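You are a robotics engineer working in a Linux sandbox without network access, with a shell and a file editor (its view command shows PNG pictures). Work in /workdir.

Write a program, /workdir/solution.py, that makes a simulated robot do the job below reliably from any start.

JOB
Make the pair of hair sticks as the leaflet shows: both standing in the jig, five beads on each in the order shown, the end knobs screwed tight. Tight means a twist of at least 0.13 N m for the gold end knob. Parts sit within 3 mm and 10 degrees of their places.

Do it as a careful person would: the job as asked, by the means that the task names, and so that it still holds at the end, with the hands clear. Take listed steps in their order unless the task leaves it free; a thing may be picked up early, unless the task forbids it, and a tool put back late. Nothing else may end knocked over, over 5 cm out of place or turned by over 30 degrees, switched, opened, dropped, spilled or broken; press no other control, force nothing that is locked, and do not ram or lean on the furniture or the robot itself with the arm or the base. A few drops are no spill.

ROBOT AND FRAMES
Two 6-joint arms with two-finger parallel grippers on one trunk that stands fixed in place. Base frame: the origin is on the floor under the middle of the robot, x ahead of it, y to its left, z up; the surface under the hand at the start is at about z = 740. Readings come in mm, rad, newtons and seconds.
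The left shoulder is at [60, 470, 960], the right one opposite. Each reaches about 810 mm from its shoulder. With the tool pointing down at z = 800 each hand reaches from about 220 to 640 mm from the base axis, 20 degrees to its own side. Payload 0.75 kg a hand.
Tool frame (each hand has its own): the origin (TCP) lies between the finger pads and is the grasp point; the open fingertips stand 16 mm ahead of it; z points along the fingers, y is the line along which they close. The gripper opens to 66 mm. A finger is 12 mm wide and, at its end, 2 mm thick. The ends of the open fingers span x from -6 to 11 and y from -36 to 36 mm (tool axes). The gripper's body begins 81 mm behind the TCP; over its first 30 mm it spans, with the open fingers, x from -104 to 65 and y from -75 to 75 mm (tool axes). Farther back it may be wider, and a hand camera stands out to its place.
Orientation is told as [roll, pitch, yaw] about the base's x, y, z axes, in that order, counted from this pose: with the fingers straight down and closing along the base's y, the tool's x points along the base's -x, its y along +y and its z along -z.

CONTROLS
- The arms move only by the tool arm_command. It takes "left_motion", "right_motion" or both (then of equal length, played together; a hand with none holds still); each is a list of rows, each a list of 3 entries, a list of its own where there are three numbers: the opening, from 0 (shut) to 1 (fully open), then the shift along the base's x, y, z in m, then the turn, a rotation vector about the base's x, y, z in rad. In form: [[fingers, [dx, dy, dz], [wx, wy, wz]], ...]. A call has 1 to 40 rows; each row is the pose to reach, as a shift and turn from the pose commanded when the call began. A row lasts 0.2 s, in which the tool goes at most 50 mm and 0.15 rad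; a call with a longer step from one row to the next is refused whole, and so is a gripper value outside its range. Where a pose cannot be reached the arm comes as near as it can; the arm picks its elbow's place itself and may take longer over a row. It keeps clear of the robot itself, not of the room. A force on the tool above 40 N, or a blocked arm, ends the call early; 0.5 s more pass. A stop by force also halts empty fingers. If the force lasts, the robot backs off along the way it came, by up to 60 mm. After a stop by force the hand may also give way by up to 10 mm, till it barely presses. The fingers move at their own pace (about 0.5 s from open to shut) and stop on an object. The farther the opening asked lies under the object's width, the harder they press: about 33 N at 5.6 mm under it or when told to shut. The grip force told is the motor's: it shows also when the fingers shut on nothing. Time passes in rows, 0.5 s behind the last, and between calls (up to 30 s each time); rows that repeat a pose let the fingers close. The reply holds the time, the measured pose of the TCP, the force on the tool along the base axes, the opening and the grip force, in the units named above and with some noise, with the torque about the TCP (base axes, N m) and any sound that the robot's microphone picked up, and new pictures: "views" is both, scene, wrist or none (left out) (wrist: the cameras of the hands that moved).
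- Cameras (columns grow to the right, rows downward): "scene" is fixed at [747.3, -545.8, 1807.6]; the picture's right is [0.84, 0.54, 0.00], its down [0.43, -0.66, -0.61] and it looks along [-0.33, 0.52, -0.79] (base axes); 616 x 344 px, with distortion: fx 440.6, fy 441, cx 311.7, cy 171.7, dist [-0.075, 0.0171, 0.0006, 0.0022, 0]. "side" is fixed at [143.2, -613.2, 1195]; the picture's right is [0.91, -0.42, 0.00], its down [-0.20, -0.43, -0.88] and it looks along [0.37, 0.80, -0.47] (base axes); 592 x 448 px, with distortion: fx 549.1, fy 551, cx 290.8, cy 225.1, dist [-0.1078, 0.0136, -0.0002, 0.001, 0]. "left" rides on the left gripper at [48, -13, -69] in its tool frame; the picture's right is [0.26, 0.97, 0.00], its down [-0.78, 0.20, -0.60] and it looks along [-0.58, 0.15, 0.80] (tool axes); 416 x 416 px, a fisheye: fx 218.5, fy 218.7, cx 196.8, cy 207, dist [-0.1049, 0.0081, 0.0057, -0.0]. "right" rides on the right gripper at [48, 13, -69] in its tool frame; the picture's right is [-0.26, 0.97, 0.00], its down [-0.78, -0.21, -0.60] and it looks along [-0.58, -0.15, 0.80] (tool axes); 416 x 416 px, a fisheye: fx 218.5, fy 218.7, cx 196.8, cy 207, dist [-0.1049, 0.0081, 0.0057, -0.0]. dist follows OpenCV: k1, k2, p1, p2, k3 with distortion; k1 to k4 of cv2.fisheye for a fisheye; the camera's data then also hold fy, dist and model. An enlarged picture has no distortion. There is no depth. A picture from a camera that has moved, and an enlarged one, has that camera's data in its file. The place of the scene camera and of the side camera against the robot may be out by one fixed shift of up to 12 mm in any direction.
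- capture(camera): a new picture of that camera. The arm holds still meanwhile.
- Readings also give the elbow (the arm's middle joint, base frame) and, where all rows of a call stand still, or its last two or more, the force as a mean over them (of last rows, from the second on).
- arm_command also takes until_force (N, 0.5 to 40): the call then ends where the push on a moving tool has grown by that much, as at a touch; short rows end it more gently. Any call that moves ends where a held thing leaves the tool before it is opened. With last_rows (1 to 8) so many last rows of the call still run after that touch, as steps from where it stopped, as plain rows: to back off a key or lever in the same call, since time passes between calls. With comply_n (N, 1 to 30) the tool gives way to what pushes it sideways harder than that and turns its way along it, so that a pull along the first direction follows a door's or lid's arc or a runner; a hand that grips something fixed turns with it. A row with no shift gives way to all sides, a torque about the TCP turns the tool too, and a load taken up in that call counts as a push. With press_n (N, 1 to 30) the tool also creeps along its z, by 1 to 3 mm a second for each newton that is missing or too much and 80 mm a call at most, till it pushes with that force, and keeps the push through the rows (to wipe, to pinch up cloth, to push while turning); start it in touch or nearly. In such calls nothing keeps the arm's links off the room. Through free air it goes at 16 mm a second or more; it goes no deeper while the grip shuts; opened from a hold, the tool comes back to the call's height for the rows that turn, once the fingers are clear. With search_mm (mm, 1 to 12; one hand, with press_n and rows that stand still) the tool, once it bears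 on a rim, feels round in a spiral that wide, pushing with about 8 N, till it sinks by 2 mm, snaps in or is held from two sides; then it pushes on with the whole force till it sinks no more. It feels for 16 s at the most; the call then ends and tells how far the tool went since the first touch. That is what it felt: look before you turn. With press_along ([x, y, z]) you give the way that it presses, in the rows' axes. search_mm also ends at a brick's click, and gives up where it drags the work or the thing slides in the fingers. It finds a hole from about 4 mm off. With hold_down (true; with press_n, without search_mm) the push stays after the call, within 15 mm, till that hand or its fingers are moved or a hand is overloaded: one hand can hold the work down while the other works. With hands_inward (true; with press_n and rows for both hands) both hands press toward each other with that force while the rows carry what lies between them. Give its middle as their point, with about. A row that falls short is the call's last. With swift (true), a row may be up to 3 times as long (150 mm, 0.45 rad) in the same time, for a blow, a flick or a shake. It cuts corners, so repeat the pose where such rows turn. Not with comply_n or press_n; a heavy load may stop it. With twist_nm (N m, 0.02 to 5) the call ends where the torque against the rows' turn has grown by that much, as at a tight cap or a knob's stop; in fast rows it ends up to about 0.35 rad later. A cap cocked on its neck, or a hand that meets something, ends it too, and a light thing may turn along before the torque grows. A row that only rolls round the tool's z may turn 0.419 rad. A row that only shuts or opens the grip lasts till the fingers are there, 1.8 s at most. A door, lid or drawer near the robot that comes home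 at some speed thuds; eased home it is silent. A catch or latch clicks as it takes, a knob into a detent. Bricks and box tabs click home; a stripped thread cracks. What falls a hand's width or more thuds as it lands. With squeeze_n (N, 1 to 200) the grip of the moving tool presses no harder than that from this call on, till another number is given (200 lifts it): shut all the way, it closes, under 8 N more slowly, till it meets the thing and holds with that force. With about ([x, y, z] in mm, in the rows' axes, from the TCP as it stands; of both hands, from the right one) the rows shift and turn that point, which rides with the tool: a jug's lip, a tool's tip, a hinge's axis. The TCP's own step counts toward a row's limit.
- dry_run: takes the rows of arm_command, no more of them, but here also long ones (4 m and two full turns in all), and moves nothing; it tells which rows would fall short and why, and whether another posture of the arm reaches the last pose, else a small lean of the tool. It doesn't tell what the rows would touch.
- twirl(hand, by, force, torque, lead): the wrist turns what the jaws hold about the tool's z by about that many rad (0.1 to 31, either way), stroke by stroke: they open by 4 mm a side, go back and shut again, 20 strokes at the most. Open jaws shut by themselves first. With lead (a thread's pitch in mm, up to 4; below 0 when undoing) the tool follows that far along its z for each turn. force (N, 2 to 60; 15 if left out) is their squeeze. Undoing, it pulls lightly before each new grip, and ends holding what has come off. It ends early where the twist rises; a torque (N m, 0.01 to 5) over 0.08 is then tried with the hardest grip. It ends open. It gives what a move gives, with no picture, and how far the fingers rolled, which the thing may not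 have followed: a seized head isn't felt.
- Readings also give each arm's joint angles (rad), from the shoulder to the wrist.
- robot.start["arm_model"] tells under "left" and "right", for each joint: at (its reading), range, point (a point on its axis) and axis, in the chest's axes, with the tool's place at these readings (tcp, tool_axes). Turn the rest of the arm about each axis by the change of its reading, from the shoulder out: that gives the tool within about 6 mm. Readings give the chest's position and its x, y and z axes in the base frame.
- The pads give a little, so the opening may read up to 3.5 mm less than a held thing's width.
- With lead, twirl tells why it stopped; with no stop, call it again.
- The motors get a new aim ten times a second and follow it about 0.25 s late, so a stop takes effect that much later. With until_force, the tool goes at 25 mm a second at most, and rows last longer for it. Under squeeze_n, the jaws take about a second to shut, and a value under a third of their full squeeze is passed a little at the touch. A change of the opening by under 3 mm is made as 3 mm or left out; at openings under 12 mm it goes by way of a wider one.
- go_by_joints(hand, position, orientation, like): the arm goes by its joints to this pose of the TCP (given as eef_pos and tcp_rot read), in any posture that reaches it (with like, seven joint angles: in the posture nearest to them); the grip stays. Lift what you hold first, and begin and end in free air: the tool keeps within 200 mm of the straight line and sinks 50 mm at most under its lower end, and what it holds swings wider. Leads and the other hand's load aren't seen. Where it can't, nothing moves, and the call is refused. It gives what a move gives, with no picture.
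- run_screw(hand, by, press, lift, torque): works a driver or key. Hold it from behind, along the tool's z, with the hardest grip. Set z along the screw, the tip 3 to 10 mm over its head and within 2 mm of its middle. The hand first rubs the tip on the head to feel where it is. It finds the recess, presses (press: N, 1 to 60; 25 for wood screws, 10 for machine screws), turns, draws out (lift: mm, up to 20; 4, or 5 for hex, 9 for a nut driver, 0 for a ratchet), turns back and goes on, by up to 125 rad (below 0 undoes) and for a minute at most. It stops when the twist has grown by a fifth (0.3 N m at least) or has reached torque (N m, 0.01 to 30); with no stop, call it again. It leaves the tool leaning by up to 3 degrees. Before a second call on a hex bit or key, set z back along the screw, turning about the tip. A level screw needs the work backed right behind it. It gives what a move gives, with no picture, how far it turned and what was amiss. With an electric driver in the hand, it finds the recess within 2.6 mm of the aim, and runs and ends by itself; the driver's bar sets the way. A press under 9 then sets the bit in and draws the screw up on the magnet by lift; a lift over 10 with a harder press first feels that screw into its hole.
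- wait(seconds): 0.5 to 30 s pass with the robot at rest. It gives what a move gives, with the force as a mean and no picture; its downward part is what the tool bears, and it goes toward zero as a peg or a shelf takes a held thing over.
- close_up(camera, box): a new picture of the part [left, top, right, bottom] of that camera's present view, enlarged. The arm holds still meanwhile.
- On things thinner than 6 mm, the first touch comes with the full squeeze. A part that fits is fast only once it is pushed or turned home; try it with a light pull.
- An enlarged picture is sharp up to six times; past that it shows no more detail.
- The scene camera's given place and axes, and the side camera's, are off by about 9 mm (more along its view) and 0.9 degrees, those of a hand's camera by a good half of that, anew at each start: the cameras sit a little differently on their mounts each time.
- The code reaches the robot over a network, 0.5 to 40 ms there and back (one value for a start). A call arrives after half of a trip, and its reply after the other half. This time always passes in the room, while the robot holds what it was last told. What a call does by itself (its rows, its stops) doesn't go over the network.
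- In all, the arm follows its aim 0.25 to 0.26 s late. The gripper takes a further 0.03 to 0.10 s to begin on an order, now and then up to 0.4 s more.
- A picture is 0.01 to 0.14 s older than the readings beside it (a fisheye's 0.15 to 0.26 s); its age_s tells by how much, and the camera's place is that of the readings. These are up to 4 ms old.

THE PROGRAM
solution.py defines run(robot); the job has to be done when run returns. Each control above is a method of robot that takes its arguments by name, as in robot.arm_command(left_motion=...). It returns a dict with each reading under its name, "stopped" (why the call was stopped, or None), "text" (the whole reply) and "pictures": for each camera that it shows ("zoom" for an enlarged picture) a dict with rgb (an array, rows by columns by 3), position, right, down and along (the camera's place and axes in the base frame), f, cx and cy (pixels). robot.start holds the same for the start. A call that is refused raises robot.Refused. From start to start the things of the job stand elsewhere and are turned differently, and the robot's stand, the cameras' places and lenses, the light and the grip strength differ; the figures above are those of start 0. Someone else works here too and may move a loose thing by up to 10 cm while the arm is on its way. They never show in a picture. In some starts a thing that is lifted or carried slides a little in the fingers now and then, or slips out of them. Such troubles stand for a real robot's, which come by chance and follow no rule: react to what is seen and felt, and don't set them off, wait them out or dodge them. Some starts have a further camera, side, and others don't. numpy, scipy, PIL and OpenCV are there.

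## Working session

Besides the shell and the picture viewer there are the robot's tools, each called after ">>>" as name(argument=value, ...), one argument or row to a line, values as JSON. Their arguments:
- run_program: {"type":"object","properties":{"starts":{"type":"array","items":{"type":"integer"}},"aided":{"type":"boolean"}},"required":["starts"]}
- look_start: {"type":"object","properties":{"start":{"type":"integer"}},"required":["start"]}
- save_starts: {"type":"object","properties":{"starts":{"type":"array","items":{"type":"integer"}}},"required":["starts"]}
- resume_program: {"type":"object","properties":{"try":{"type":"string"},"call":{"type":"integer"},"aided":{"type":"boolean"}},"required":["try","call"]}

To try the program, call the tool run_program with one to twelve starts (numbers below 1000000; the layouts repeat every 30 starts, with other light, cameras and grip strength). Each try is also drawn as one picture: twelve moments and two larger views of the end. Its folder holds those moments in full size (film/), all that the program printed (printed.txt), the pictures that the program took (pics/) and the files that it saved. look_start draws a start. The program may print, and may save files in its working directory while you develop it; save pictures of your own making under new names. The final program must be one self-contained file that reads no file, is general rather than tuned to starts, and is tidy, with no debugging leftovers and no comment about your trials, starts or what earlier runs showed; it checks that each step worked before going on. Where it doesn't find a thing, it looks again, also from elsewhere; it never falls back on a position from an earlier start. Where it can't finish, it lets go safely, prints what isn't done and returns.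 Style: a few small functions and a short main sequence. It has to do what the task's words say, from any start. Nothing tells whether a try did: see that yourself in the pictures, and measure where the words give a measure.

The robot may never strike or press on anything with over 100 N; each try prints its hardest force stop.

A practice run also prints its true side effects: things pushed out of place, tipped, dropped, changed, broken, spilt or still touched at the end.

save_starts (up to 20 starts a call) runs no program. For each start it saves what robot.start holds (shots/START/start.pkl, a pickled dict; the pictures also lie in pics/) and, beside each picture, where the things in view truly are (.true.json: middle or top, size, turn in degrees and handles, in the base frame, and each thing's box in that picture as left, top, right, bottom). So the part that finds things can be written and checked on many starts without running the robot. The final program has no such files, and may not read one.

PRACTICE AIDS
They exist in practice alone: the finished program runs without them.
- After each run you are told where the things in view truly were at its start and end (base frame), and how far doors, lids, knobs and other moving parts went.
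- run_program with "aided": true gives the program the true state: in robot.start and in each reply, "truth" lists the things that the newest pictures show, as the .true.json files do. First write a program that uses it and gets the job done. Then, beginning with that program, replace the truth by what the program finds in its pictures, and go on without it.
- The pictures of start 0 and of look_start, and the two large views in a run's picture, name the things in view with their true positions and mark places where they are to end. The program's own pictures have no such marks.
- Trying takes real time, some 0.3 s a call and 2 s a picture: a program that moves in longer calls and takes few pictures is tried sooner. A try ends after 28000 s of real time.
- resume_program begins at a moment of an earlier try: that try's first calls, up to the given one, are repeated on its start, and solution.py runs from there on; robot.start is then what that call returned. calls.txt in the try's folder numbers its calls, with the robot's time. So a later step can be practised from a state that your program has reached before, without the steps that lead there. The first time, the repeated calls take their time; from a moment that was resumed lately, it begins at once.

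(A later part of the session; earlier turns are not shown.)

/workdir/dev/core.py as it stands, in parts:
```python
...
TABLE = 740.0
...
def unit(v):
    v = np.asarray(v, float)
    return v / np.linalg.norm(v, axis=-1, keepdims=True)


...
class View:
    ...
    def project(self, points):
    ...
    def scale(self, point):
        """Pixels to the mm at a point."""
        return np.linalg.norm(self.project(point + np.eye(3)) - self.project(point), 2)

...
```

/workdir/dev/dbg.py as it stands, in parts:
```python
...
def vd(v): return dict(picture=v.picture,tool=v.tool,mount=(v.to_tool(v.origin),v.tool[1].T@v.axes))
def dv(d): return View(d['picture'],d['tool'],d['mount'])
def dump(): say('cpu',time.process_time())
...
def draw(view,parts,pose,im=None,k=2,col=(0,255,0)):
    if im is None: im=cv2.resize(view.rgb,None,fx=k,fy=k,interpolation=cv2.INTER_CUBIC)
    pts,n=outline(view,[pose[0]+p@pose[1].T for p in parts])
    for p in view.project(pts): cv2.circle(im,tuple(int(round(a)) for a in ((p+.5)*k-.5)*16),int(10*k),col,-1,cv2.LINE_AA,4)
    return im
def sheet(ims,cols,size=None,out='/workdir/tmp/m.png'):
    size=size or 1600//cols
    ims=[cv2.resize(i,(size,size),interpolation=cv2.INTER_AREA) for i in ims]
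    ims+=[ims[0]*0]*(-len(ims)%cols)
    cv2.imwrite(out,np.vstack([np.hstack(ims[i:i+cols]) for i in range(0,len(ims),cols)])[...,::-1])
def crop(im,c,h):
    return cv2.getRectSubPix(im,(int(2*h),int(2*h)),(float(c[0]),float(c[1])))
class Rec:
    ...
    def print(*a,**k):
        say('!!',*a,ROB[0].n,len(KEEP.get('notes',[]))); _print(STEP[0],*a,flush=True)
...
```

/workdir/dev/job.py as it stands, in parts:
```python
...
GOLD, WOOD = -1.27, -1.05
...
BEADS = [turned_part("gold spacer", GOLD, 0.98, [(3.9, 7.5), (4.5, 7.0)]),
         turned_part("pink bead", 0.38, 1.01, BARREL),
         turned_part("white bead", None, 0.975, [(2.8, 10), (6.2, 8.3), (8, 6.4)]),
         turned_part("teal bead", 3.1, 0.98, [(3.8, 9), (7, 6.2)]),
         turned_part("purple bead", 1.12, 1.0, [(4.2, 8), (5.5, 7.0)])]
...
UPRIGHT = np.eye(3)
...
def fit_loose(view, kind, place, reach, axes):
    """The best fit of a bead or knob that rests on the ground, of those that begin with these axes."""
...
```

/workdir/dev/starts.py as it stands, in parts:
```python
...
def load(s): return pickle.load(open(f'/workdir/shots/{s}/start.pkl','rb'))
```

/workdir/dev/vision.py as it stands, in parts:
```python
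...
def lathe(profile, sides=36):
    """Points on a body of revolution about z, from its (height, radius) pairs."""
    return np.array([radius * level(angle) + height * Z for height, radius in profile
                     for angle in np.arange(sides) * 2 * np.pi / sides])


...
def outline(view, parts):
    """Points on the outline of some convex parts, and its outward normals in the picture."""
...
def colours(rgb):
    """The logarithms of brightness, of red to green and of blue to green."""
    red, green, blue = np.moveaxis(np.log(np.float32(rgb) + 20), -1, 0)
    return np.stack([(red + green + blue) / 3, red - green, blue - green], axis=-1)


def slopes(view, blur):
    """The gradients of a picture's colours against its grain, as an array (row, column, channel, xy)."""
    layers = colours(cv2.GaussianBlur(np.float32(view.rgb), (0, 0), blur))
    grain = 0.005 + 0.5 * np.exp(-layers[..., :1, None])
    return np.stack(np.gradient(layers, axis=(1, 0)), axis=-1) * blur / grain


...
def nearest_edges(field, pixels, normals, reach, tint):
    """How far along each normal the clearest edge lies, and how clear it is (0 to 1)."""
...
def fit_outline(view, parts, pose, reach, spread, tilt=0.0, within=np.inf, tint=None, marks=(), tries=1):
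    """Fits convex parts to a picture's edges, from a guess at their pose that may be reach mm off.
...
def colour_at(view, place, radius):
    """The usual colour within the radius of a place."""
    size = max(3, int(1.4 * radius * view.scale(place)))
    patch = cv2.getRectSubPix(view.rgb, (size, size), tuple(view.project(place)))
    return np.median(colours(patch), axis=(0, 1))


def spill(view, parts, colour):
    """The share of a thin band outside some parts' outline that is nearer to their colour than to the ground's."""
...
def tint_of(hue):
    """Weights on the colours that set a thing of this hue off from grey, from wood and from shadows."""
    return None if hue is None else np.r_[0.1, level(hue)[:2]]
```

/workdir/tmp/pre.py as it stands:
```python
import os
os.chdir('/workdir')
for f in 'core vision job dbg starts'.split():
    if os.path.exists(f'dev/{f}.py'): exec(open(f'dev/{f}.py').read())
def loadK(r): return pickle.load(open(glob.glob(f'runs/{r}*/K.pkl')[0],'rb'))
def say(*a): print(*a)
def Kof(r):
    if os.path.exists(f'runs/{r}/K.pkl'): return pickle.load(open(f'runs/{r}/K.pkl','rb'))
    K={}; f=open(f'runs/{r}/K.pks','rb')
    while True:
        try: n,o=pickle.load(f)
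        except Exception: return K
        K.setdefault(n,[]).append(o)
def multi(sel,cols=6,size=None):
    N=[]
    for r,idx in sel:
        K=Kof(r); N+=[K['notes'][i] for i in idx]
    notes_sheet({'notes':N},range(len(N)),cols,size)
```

View /workdir/tmp/m.png

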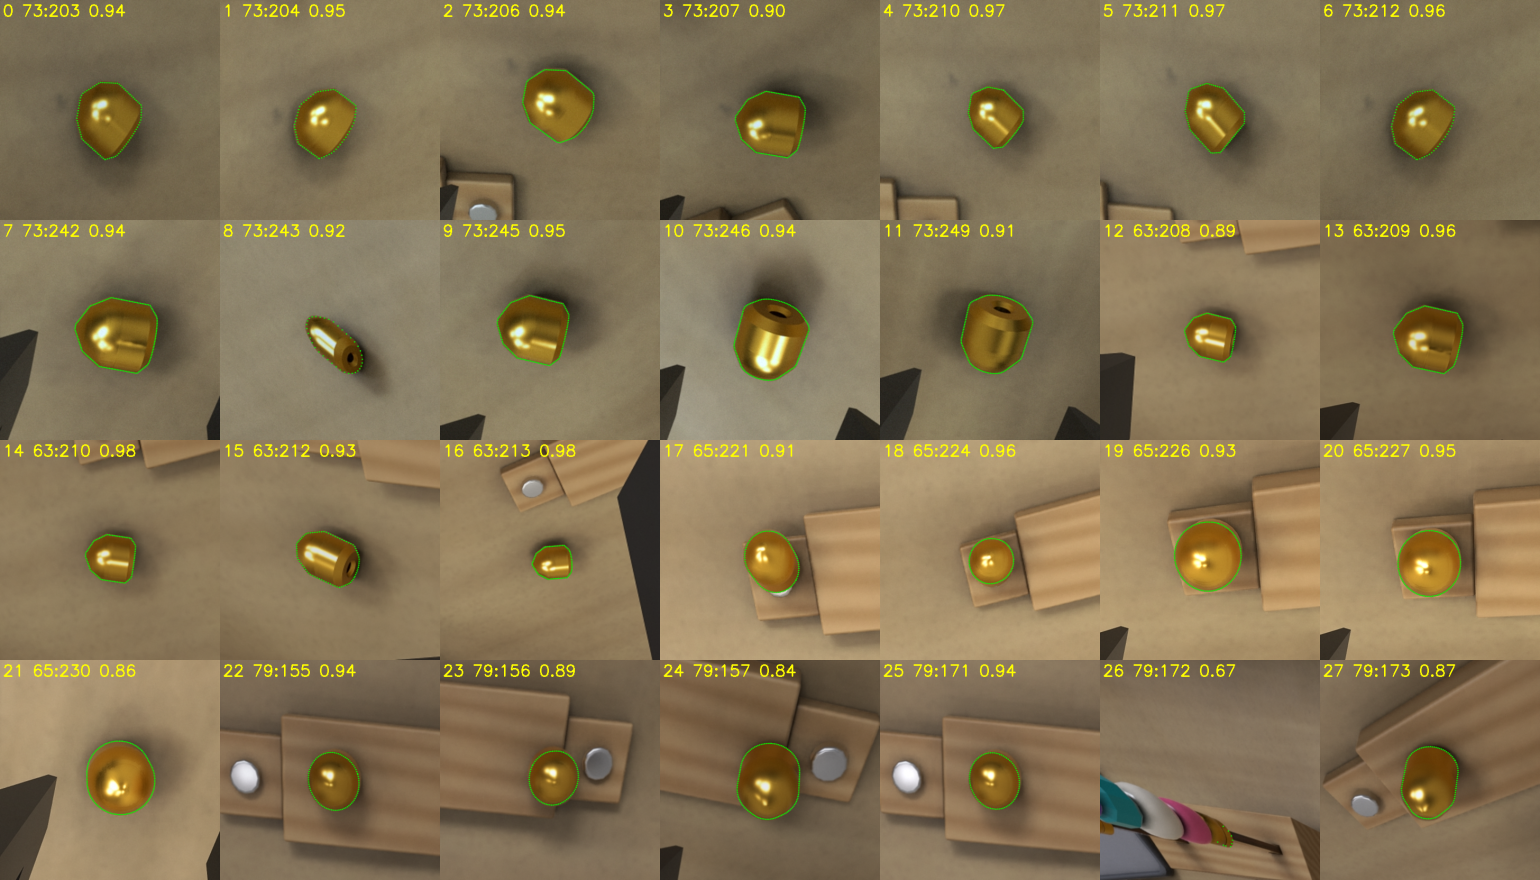

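```bash
cd /workdir; for s in 61 63 65 73 79; do echo "# $s"; sed -n '/=== 15/,/=== 16/p;/=== 17/,$p' runs/042_start$s/say.txt | awk '/^===/{printf "\n%s t=%s: ",$2,$(NF-2)} /^stroke/{printf "%s%s/%s(%s) ",($2=="0.08"?"":"T"),$3,$4,substr($5,1,1)} /^gap/{printf "[%s] ",$0}' | sed 's/(F)//g' | cut -c1-900; echo; done; for s in 63 65; do grep -B4 -A3 'Trying again: the gold' runs/042_start$s/say.txt; done
```

```text
# 61

15 t=1792.3: -0.9/0.06 -0.9/-0.08 -0.9/-0.01 -0.9/-0.05 -0.9/-0.07 -0.9/0.08 -0.9/-0.04 -0.91/0.1 -0.9/0.05 -0.9/0.02 -0.91/0.01 -0.91/0.11 -0.9/-0.04 -0.9/-0.11 -0.9/-0.05 -0.91/0.09 -0.9/0.03 -0.91/-0.04 -0.9/0.05 -0.9/0.05 -0.9/0.08 0.73/0.02(T) T-0.35/0.05 0.69/0.01(T) T0.13/0.02(T) 0.69/0.03(T) T-0.35/0.1 0.7/0.05(T) T0.14/0.06(T) [gap [-0.21 -0.21  1.17] 0.65] [gap [0.52 0.36 0.96] 0.67] 
16 t=2415.7: 
17 t=2553.5: -1.1/0.0 -1.1/-0.03 -1.11/-0.02 -1.1/-0.04 -1.1/-0.04 -1.1/-0.01 -1.1/-0.04 -1.1/0.03 -1.1/-0.01 -1.1/0.03 -1.1/0.0 -1.1/-0.04 -1.1/0.02 -1.1/-0.01 -1.1/-0.04 -1.1/0.05 -0.88/0.03(T) T-0.25/0.04(T) 0.94/0.02(T) T0.17/0.03(T) [gap [ 0.01 -0.31  1.  ] 0.6] [gap [-0.07  0.05  0.65] 0.55] 

# 63

15 t=1613.6: -1.4/0.06 -1.4/-0.06 -1.4/0.06 -1.4/-0.04 -1.4/-0.03 -1.4/0.04 -1.4/-0.03 -1.4/-0.04 -1.4/0.06 -1.4/0.05 -1.4/-0.01 -1.4/0.01 -1.4/-0.06 -0.83/-0.06(T) T-0.34/0.15 1.24/0.04(T) T-0.34/0.12 0.43/-0.03(T) T-0.34/0.1 1.21/0.01(T) T-0.1/0.09(T) 1.28/-0.01(T) T-0.34/0.1 1.22/-0.01(T) T-0.34/0.21 [gap [-0.02  0.14  1.55] 0.54] [gap [-0.39  0.12  0.87] 0.55] 
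16 t=2130.8: 

# 65

15 t=1875.2: -1.1/0.0 -1.1/0.01 -1.1/-0.04 -1.1/-0.06 -1.11/-0.03 -1.1/-0.03 -1.1/-0.02 -1.1/0.05 -1.1/-0.08 -1.1/0.08 -1.1/0.06 -1.1/-0.08 -1.1/0.11 -1.1/0.01 -1.1/0.07 -1.1/-0.02 -1.1/0.0 0.41/0.01(T) T-0.35/0.13 0.96/-0.01(T) T-0.34/0.17 0.97/-0.04(T) T-0.34/0.11 0.95/0.0(T) T-0.34/0.13 0.85/0.02(T) T-0.34/0.1 0.43/0.01(T) T-0.34/0.21 [gap [ 0.35 -0.23  0.74] 0.59] [gap [-0.05 -0.24  0.81] 0.6] 
16 t=2477.1: 
17 t=2603.2: -1.4/-0.08 -1.4/-0.04 -1.4/0.0 -1.4/-0.02 -1.4/-0.02 -1.4/0.04 -1.4/-0.03 -1.41/-0.01 -1.4/-0.04 -1.4/-0.1 -1.4/-0.01 -1.4/-0.02 -1.4/-0.06 0.49/0.07(T) T-0.1/0.09(T) 1.25/0.02(T) T-0.34/0.14 1.25/-0.01(T) T-0.05/0.05(T) [gap [-0.36  0.44  0.82] 0.59] [gap [0.49 0.33 1.18] 0.59] 

# 73

15 t=1628.2: -1.4/0.01 -1.41/0.03 -1.4/0.07 -1.4/0.06 -1.4/0.01 -1.4/-0.02 -1.4/0.02 -1.4/0.04 -1.4/0.05 -1.4/0.08 -1.4/0.02 -1.4/-0.04 -1.4/-0.03 0.16/0.04(T) T0.1/-0.02(T) 1.26/-0.01(T) T-0.35/0.17 1.19/-0.07(T) T-0.34/0.11 1.27/0.01(T) T-0.34/0.13 1.16/0.07(T) T-0.35/0.07 1.11/0.04(T) T-0.34/0.12 [gap [ 0.4  -0.5   0.29] 0.59] [gap [0.19 0.31 0.42] 0.56] 
16 t=2147.4: 

# 79

15 t=1276.8: -1.4/-0.01 -1.4/-0.01 -1.4/-0.05 -1.4/0.05 -1.4/-0.03 -1.4/0.1 -1.4/0.09 -1.4/0.07 -1.4/-0.08 -1.4/-0.03 -1.4/-0.03 -1.41/0.02 -1.4/-0.02 0.48/0.04(T) T-0.34/0.06 1.25/-0.03(T) T0.15/0.01(T) 0.92/0.08(T) T0.2/0.05(T) [gap [0.12 0.06 1.42] 0.45] [gap [-0.37  0.2   0.25] 0.54] 
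16 t=1648.1: 
17 t=1737.3: -1.4/-0.07 -1.4/-0.01 -1.4/0.08 -1.4/0.08 -1.39/-0.06 -1.4/0.01 -1.4/0.0 -1.4/0.03 -1.4/-0.02 -1.4/-0.04 -1.4/-0.07 -1.4/0.0 -1.4/-0.02 0.51/0.05(T) T-0.34/0.11 1.16/0.03(T) T0.21/-0.01(T) 1.24/-0.06(T) T-0.34/0.19 1.08/0.01(T) T0.2/0.06(T) [gap [-0.05 -0.4   1.01] 0.58] [gap [0.16 0.2  1.18] 0.56] 

on pin [-0.31  0.8   0.77] 0.82 [ 4.67  0.25 -0.87]
=== 5 threading the left gold spacer 502.8 231 61
seen gold spacer [ 418.86 -135.76  748.49] 0.32 [0.8  0.62 0.  ]
seen end knob [ 418.69 -136.2   749.87] 0.42 [0.8  0.82 0.  ]
!! Trying again: the gold spacer is not where it was thought to be. 241 64
seen gold spacer [ 420.86 -134.63  743.49] 0.0 [0.74 0.64 0.  ]
seen gold spacer [ 417.81 -136.34  748.19] 0.0 [0.76 0.61 0.33]
near [ 417.66 -136.64  748.76] 0.8
at [0.68 0.38 0.7 ] [ 1.78 -0.67 15.31]
held [ 1.78 -0.   15.31] [ 1.7   0.54 15.79] [-0.01  0.01  1.  ] 0.79 13.6
put [-0.23  0.79  0.96] [-2.5  4.   1.5]
seen end knob [357.22  62.72 750.22] 0.37 [0.69 0.85 0.  ]
!! Trying again: the gold spacer is not where it was thought to be. 248 61
seen gold spacer [357.92  62.84 745.06] 0.0 [0.75 0.6  0.  ]
seen gold spacer [358.08  62.02 744.63] 0.0 [0.76 0.59 0.  ]
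near [357.71  62.81 745.78] 0.83
```

```bash
cd /workdir; grep -il -E "crack" runs/042*/log.txt; grep -h -i -o -E "(sound|heard)[^\n]*" runs/042*/log.txt | sort | uniq -c | sort -rn | head; cat > tmp/t18.py <<'EOF'
exec(open('/workdir/tmp/pre.py').read())
import collections
kinds={k.name:k for k in BEADS}
def kind_of(parts): return next((k for k in kinds.values() if k.body[0].shape==parts[0].shape and np.allclose(k.body[0],parts[0])),None)
B=collections.defaultdict(list)
for s in (61,63,65,68,73,79):
    for i,(name,d,parts,pose,share) in enumerate(Kof(f'042_start{s}')['notes']):
        k=kind_of(parts)
        if k is None or name=='under' or share<0.55 or name.startswith('far'): continue
        v=dv(d); B[k.name].append((s,i,name.split()[0] if name.split()[0] in('on','near','held') else 'id',d,pose,np.arccos(-unit(pose[0]-v.origin)[2])))
pickle.dump(dict(B),open('tmp/beads.pkl','wb'))
ims=[]
for row in range(3):
  for k in BEADS:
    L=sorted([b for b in B[k.name] if b[2] in (('near',),('held',),('id',))[row]],key=lambda b:-b[5]); b=L[0]; v=dv(b[3]); print(k.name,len(B[k.name]),b[2],round(b[5],2),round(L[-1][5],2))
    v.rgb=np.uint8(255*(v.rgb/255.)**0.7)
    im=draw(v,k.body+k.hole,(b[4][0],UPRIGHT),k=2); ims.append(crop(im,v.project(b[4][0])*2,2*13*v.scale(b[4][0])))
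sheet(ims,5,320)
EOF
python3 tmp/t18.py
```

```text
gold spacer 121 near 0.95 0.43
pink bead 102 near 0.97 0.66
white bead 108 near 0.77 0.66
teal bead 92 near 0.98 0.65
purple bead 92 near 0.98 0.64
gold spacer 121 held 1.06 0.48
pink bead 102 held 1.11 0.75
white bead 108 held 1.11 0.76
teal bead 92 held 1.09 0.75
purple bead 92 held 1.09 0.73
gold spacer 121 id 0.76 0.12
pink bead 102 id 0.77 0.19
white bead 108 id 0.78 0.22
teal bead 92 id 0.77 0.19
purple bead 92 id 0.78 0.17
```

View /workdir/tmp/m.png

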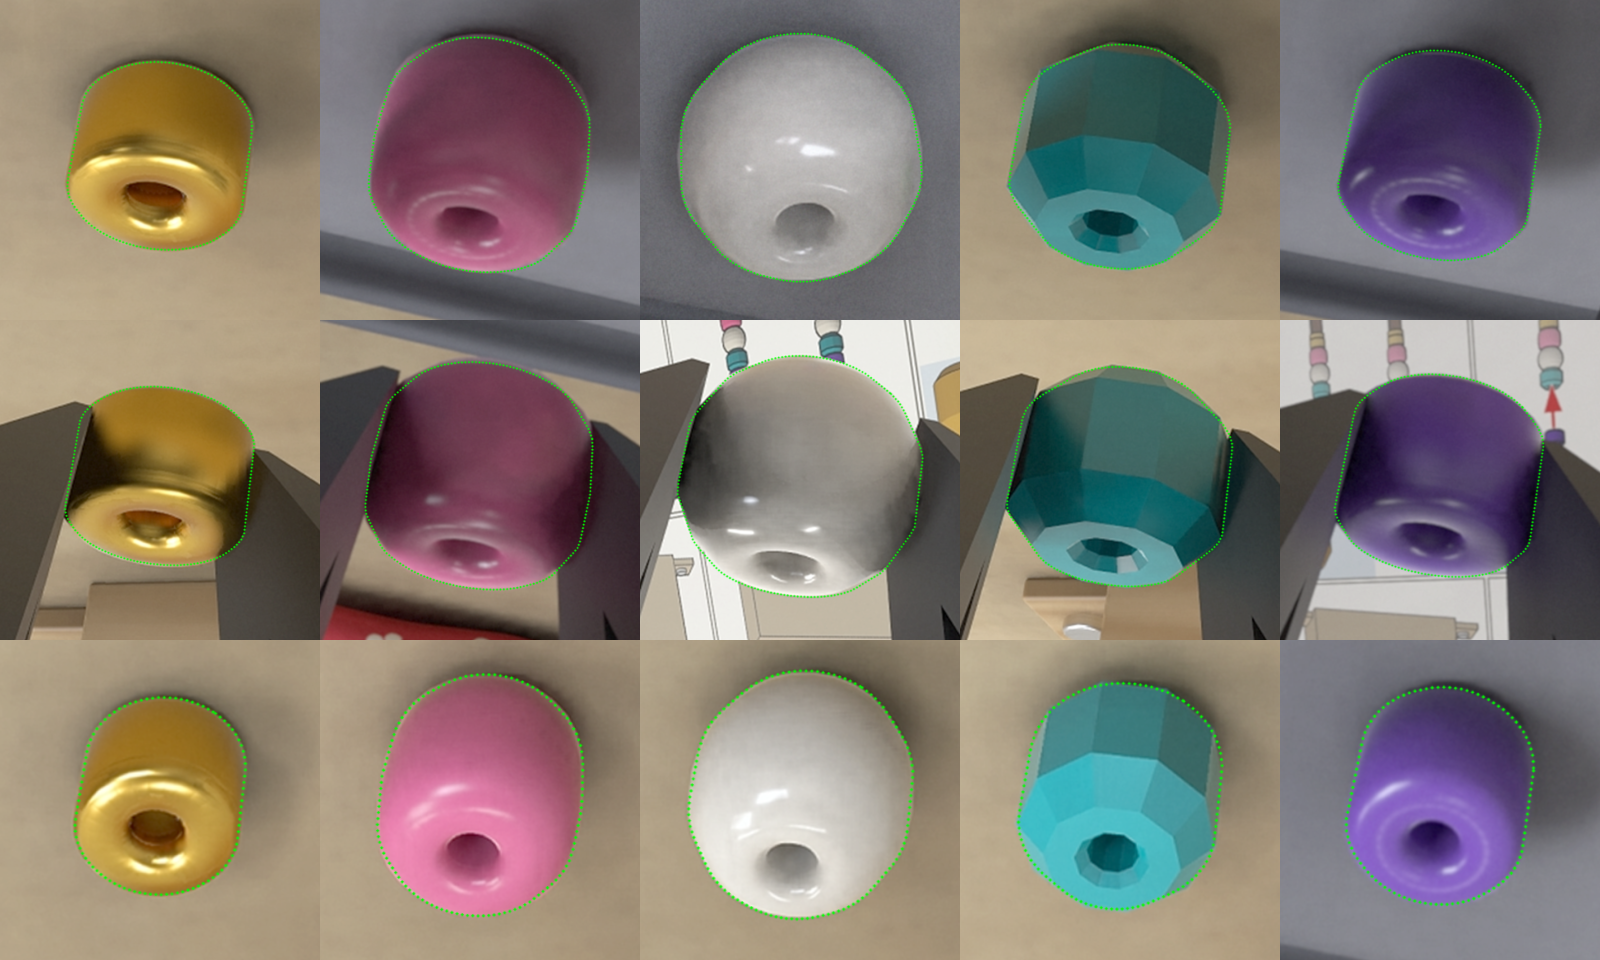

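```bash
cd /workdir; cat > tmp/t19.py <<'EOF'
exec(open('/workdir/tmp/pre.py').read())
B=pickle.load(open('tmp/beads.pkl','rb'))
for k in BEADS:
    L=[b for b in B[k.name] if b[2]=='id'][::3 if k.hue!=GOLD else 2]; top=k.body[0][:,2].max(); R=[]
    for b in L:
        v=dv(b[3]); p,sh=fit_outline(v,k.body,(b[4][0],UPRIGHT),3.,np.array([3,3,4.]),tint=tint_of(k.hue))
        sp=spill(v,[p[0]+k.body[0]],colour_at(v,p[0],k.width/2)); f=slopes(v,1.2); row=[sh,sp]
        for dz,r in ((.4,2.5),(.8,2.3),(.8,2.1),(1.2,2.1),(0.4,2.2),(0.2,2.8),(0,3.2)):
            pts,n=outline(v,[p[0]+lathe([(top-dz,r)])]); g,c=nearest_edges(f,v.project(pts),n,2.,None).T
            row.append(np.mean(c/(1+(g/(1.3+.1*v.scale(p[0])))**4)))
        R.append(row)
    R=np.array(R); print(k.name,len(R),'\n  mean',R.mean(0),'\n  min ',R.min(0),'\n  max ',R.max(0))
KN=pickle.load(open('tmp/knobs.pkl','rb')); R=[]; k=BEADS[0]
for s,i,name,d,pose in [x for x in KN if x[2]=='end knob']:
    v=dv(d); p,sh=fit_loose(v,k,pose[0],4.,[(TABLE+r,UPRIGHT) for r in (1,7)]); f=slopes(v,1.2); row=[sh]
    for dz,r in ((.4,2.5),(.8,2.3),(.8,2.1)):
        pts,n=outline(v,[p[0]+lathe([(4.4-dz,r)])]); g,c=nearest_edges(f,v.project(pts),n,2.,None).T
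        row.append(np.mean(c/(1+(g/(1.3+.1*v.scale(p[0])))**4)))
    R.append(row)
R=np.array(R); print('knob as spacer',R.mean(0),R.max(0))
EOF
python3 tmp/t19.py
```

```text
gold spacer 25 
  mean [0.79 0.   0.64 0.45 0.35 0.44 0.42 0.73 0.64] 
  min  [0.64 0.   0.51 0.26 0.1  0.24 0.22 0.46 0.41] 
  max  [0.98 0.   0.81 0.69 0.59 0.66 0.6  0.94 0.83]
pink bead 14 
  mean [0.93 0.   0.71 0.65 0.42 0.61 0.49 0.69 0.58] 
  min  [0.87 0.   0.51 0.45 0.27 0.38 0.31 0.54 0.46] 
  max  [0.98 0.   0.82 0.83 0.81 0.85 0.82 0.81 0.74]
white bead 18 
  mean [0.96 0.01 0.73 0.86 0.77 0.76 0.68 0.5  0.29] 
  min  [0.94 0.   0.58 0.77 0.64 0.67 0.56 0.26 0.1 ] 
  max  [0.97 0.09 0.83 0.95 0.88 0.86 0.94 0.69 0.62]
teal bead 12 
  mean [0.84 0.   0.61 0.95 0.89 0.71 0.79 0.4  0.76] 
  min  [0.79 0.   0.51 0.89 0.78 0.54 0.64 0.24 0.55] 
  max  [0.89 0.   0.7  0.98 0.96 0.81 0.98 0.52 0.94]
purple bead 12 
  mean [0.93 0.   0.74 0.77 0.68 0.73 0.56 0.64 0.41] 
  min  [0.9  0.   0.43 0.64 0.57 0.64 0.47 0.49 0.21] 
  max  [0.97 0.   0.83 0.89 0.77 0.81 0.71 0.75 0.66]
knob as spacer [0.31 0.28 0.27 0.27] [0.73 0.61 0.52 0.57]
```

```bash
cd /workdir; cat > tmp/t20.py <<'EOF'
exec(open('/workdir/tmp/pre.py').read())
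B=pickle.load(open('tmp/beads.pkl','rb')); k=BEADS[0]; R=[]
for b in [b for b in B[k.name] if b[2]=='id'][::2]:
    v=dv(b[3]); p,sh=fit_outline(v,k.body,(b[4][0],UPRIGHT),3.,np.array([3,3,4.]),tint=tint_of(k.hue)); R.append((sh,v,p))
R.sort(key=lambda r:r[0]); ims=[]
for sh,v,p in R[:4]+R[-1:]:
    h=11*v.scale(p[0]); c=v.project(p[0])
    ims.append(crop(draw(v,k.body,p,k=3),c*3,3*h))
for sh,v,p in R[:4]+R[-1:]:
    h=11*v.scale(p[0]); c=v.project(p[0]); t=colours(cv2.GaussianBlur(np.float32(v.rgb),(0,0),1.2))@tint_of(GOLD); v2=dv(vd(v)); v2.rgb=np.uint8(np.clip((t[...,None]-.6)*250,0,255).repeat(3,-1))
    ims.append(crop(draw(v2,k.body,p,k=3),c*3,3*h))
print([round(r[0],2) for r in R]); sheet(ims,5,320)
EOF
python3 tmp/t20.py
```

```text
[0.64, 0.72, 0.73, 0.74, 0.74, 0.74, 0.76, 0.76, 0.76, 0.76, 0.77, 0.77, 0.79, 0.79, 0.8, 0.81, 0.81, 0.82, 0.82, 0.82, 0.83, 0.83, 0.83, 0.83, 0.98]
```

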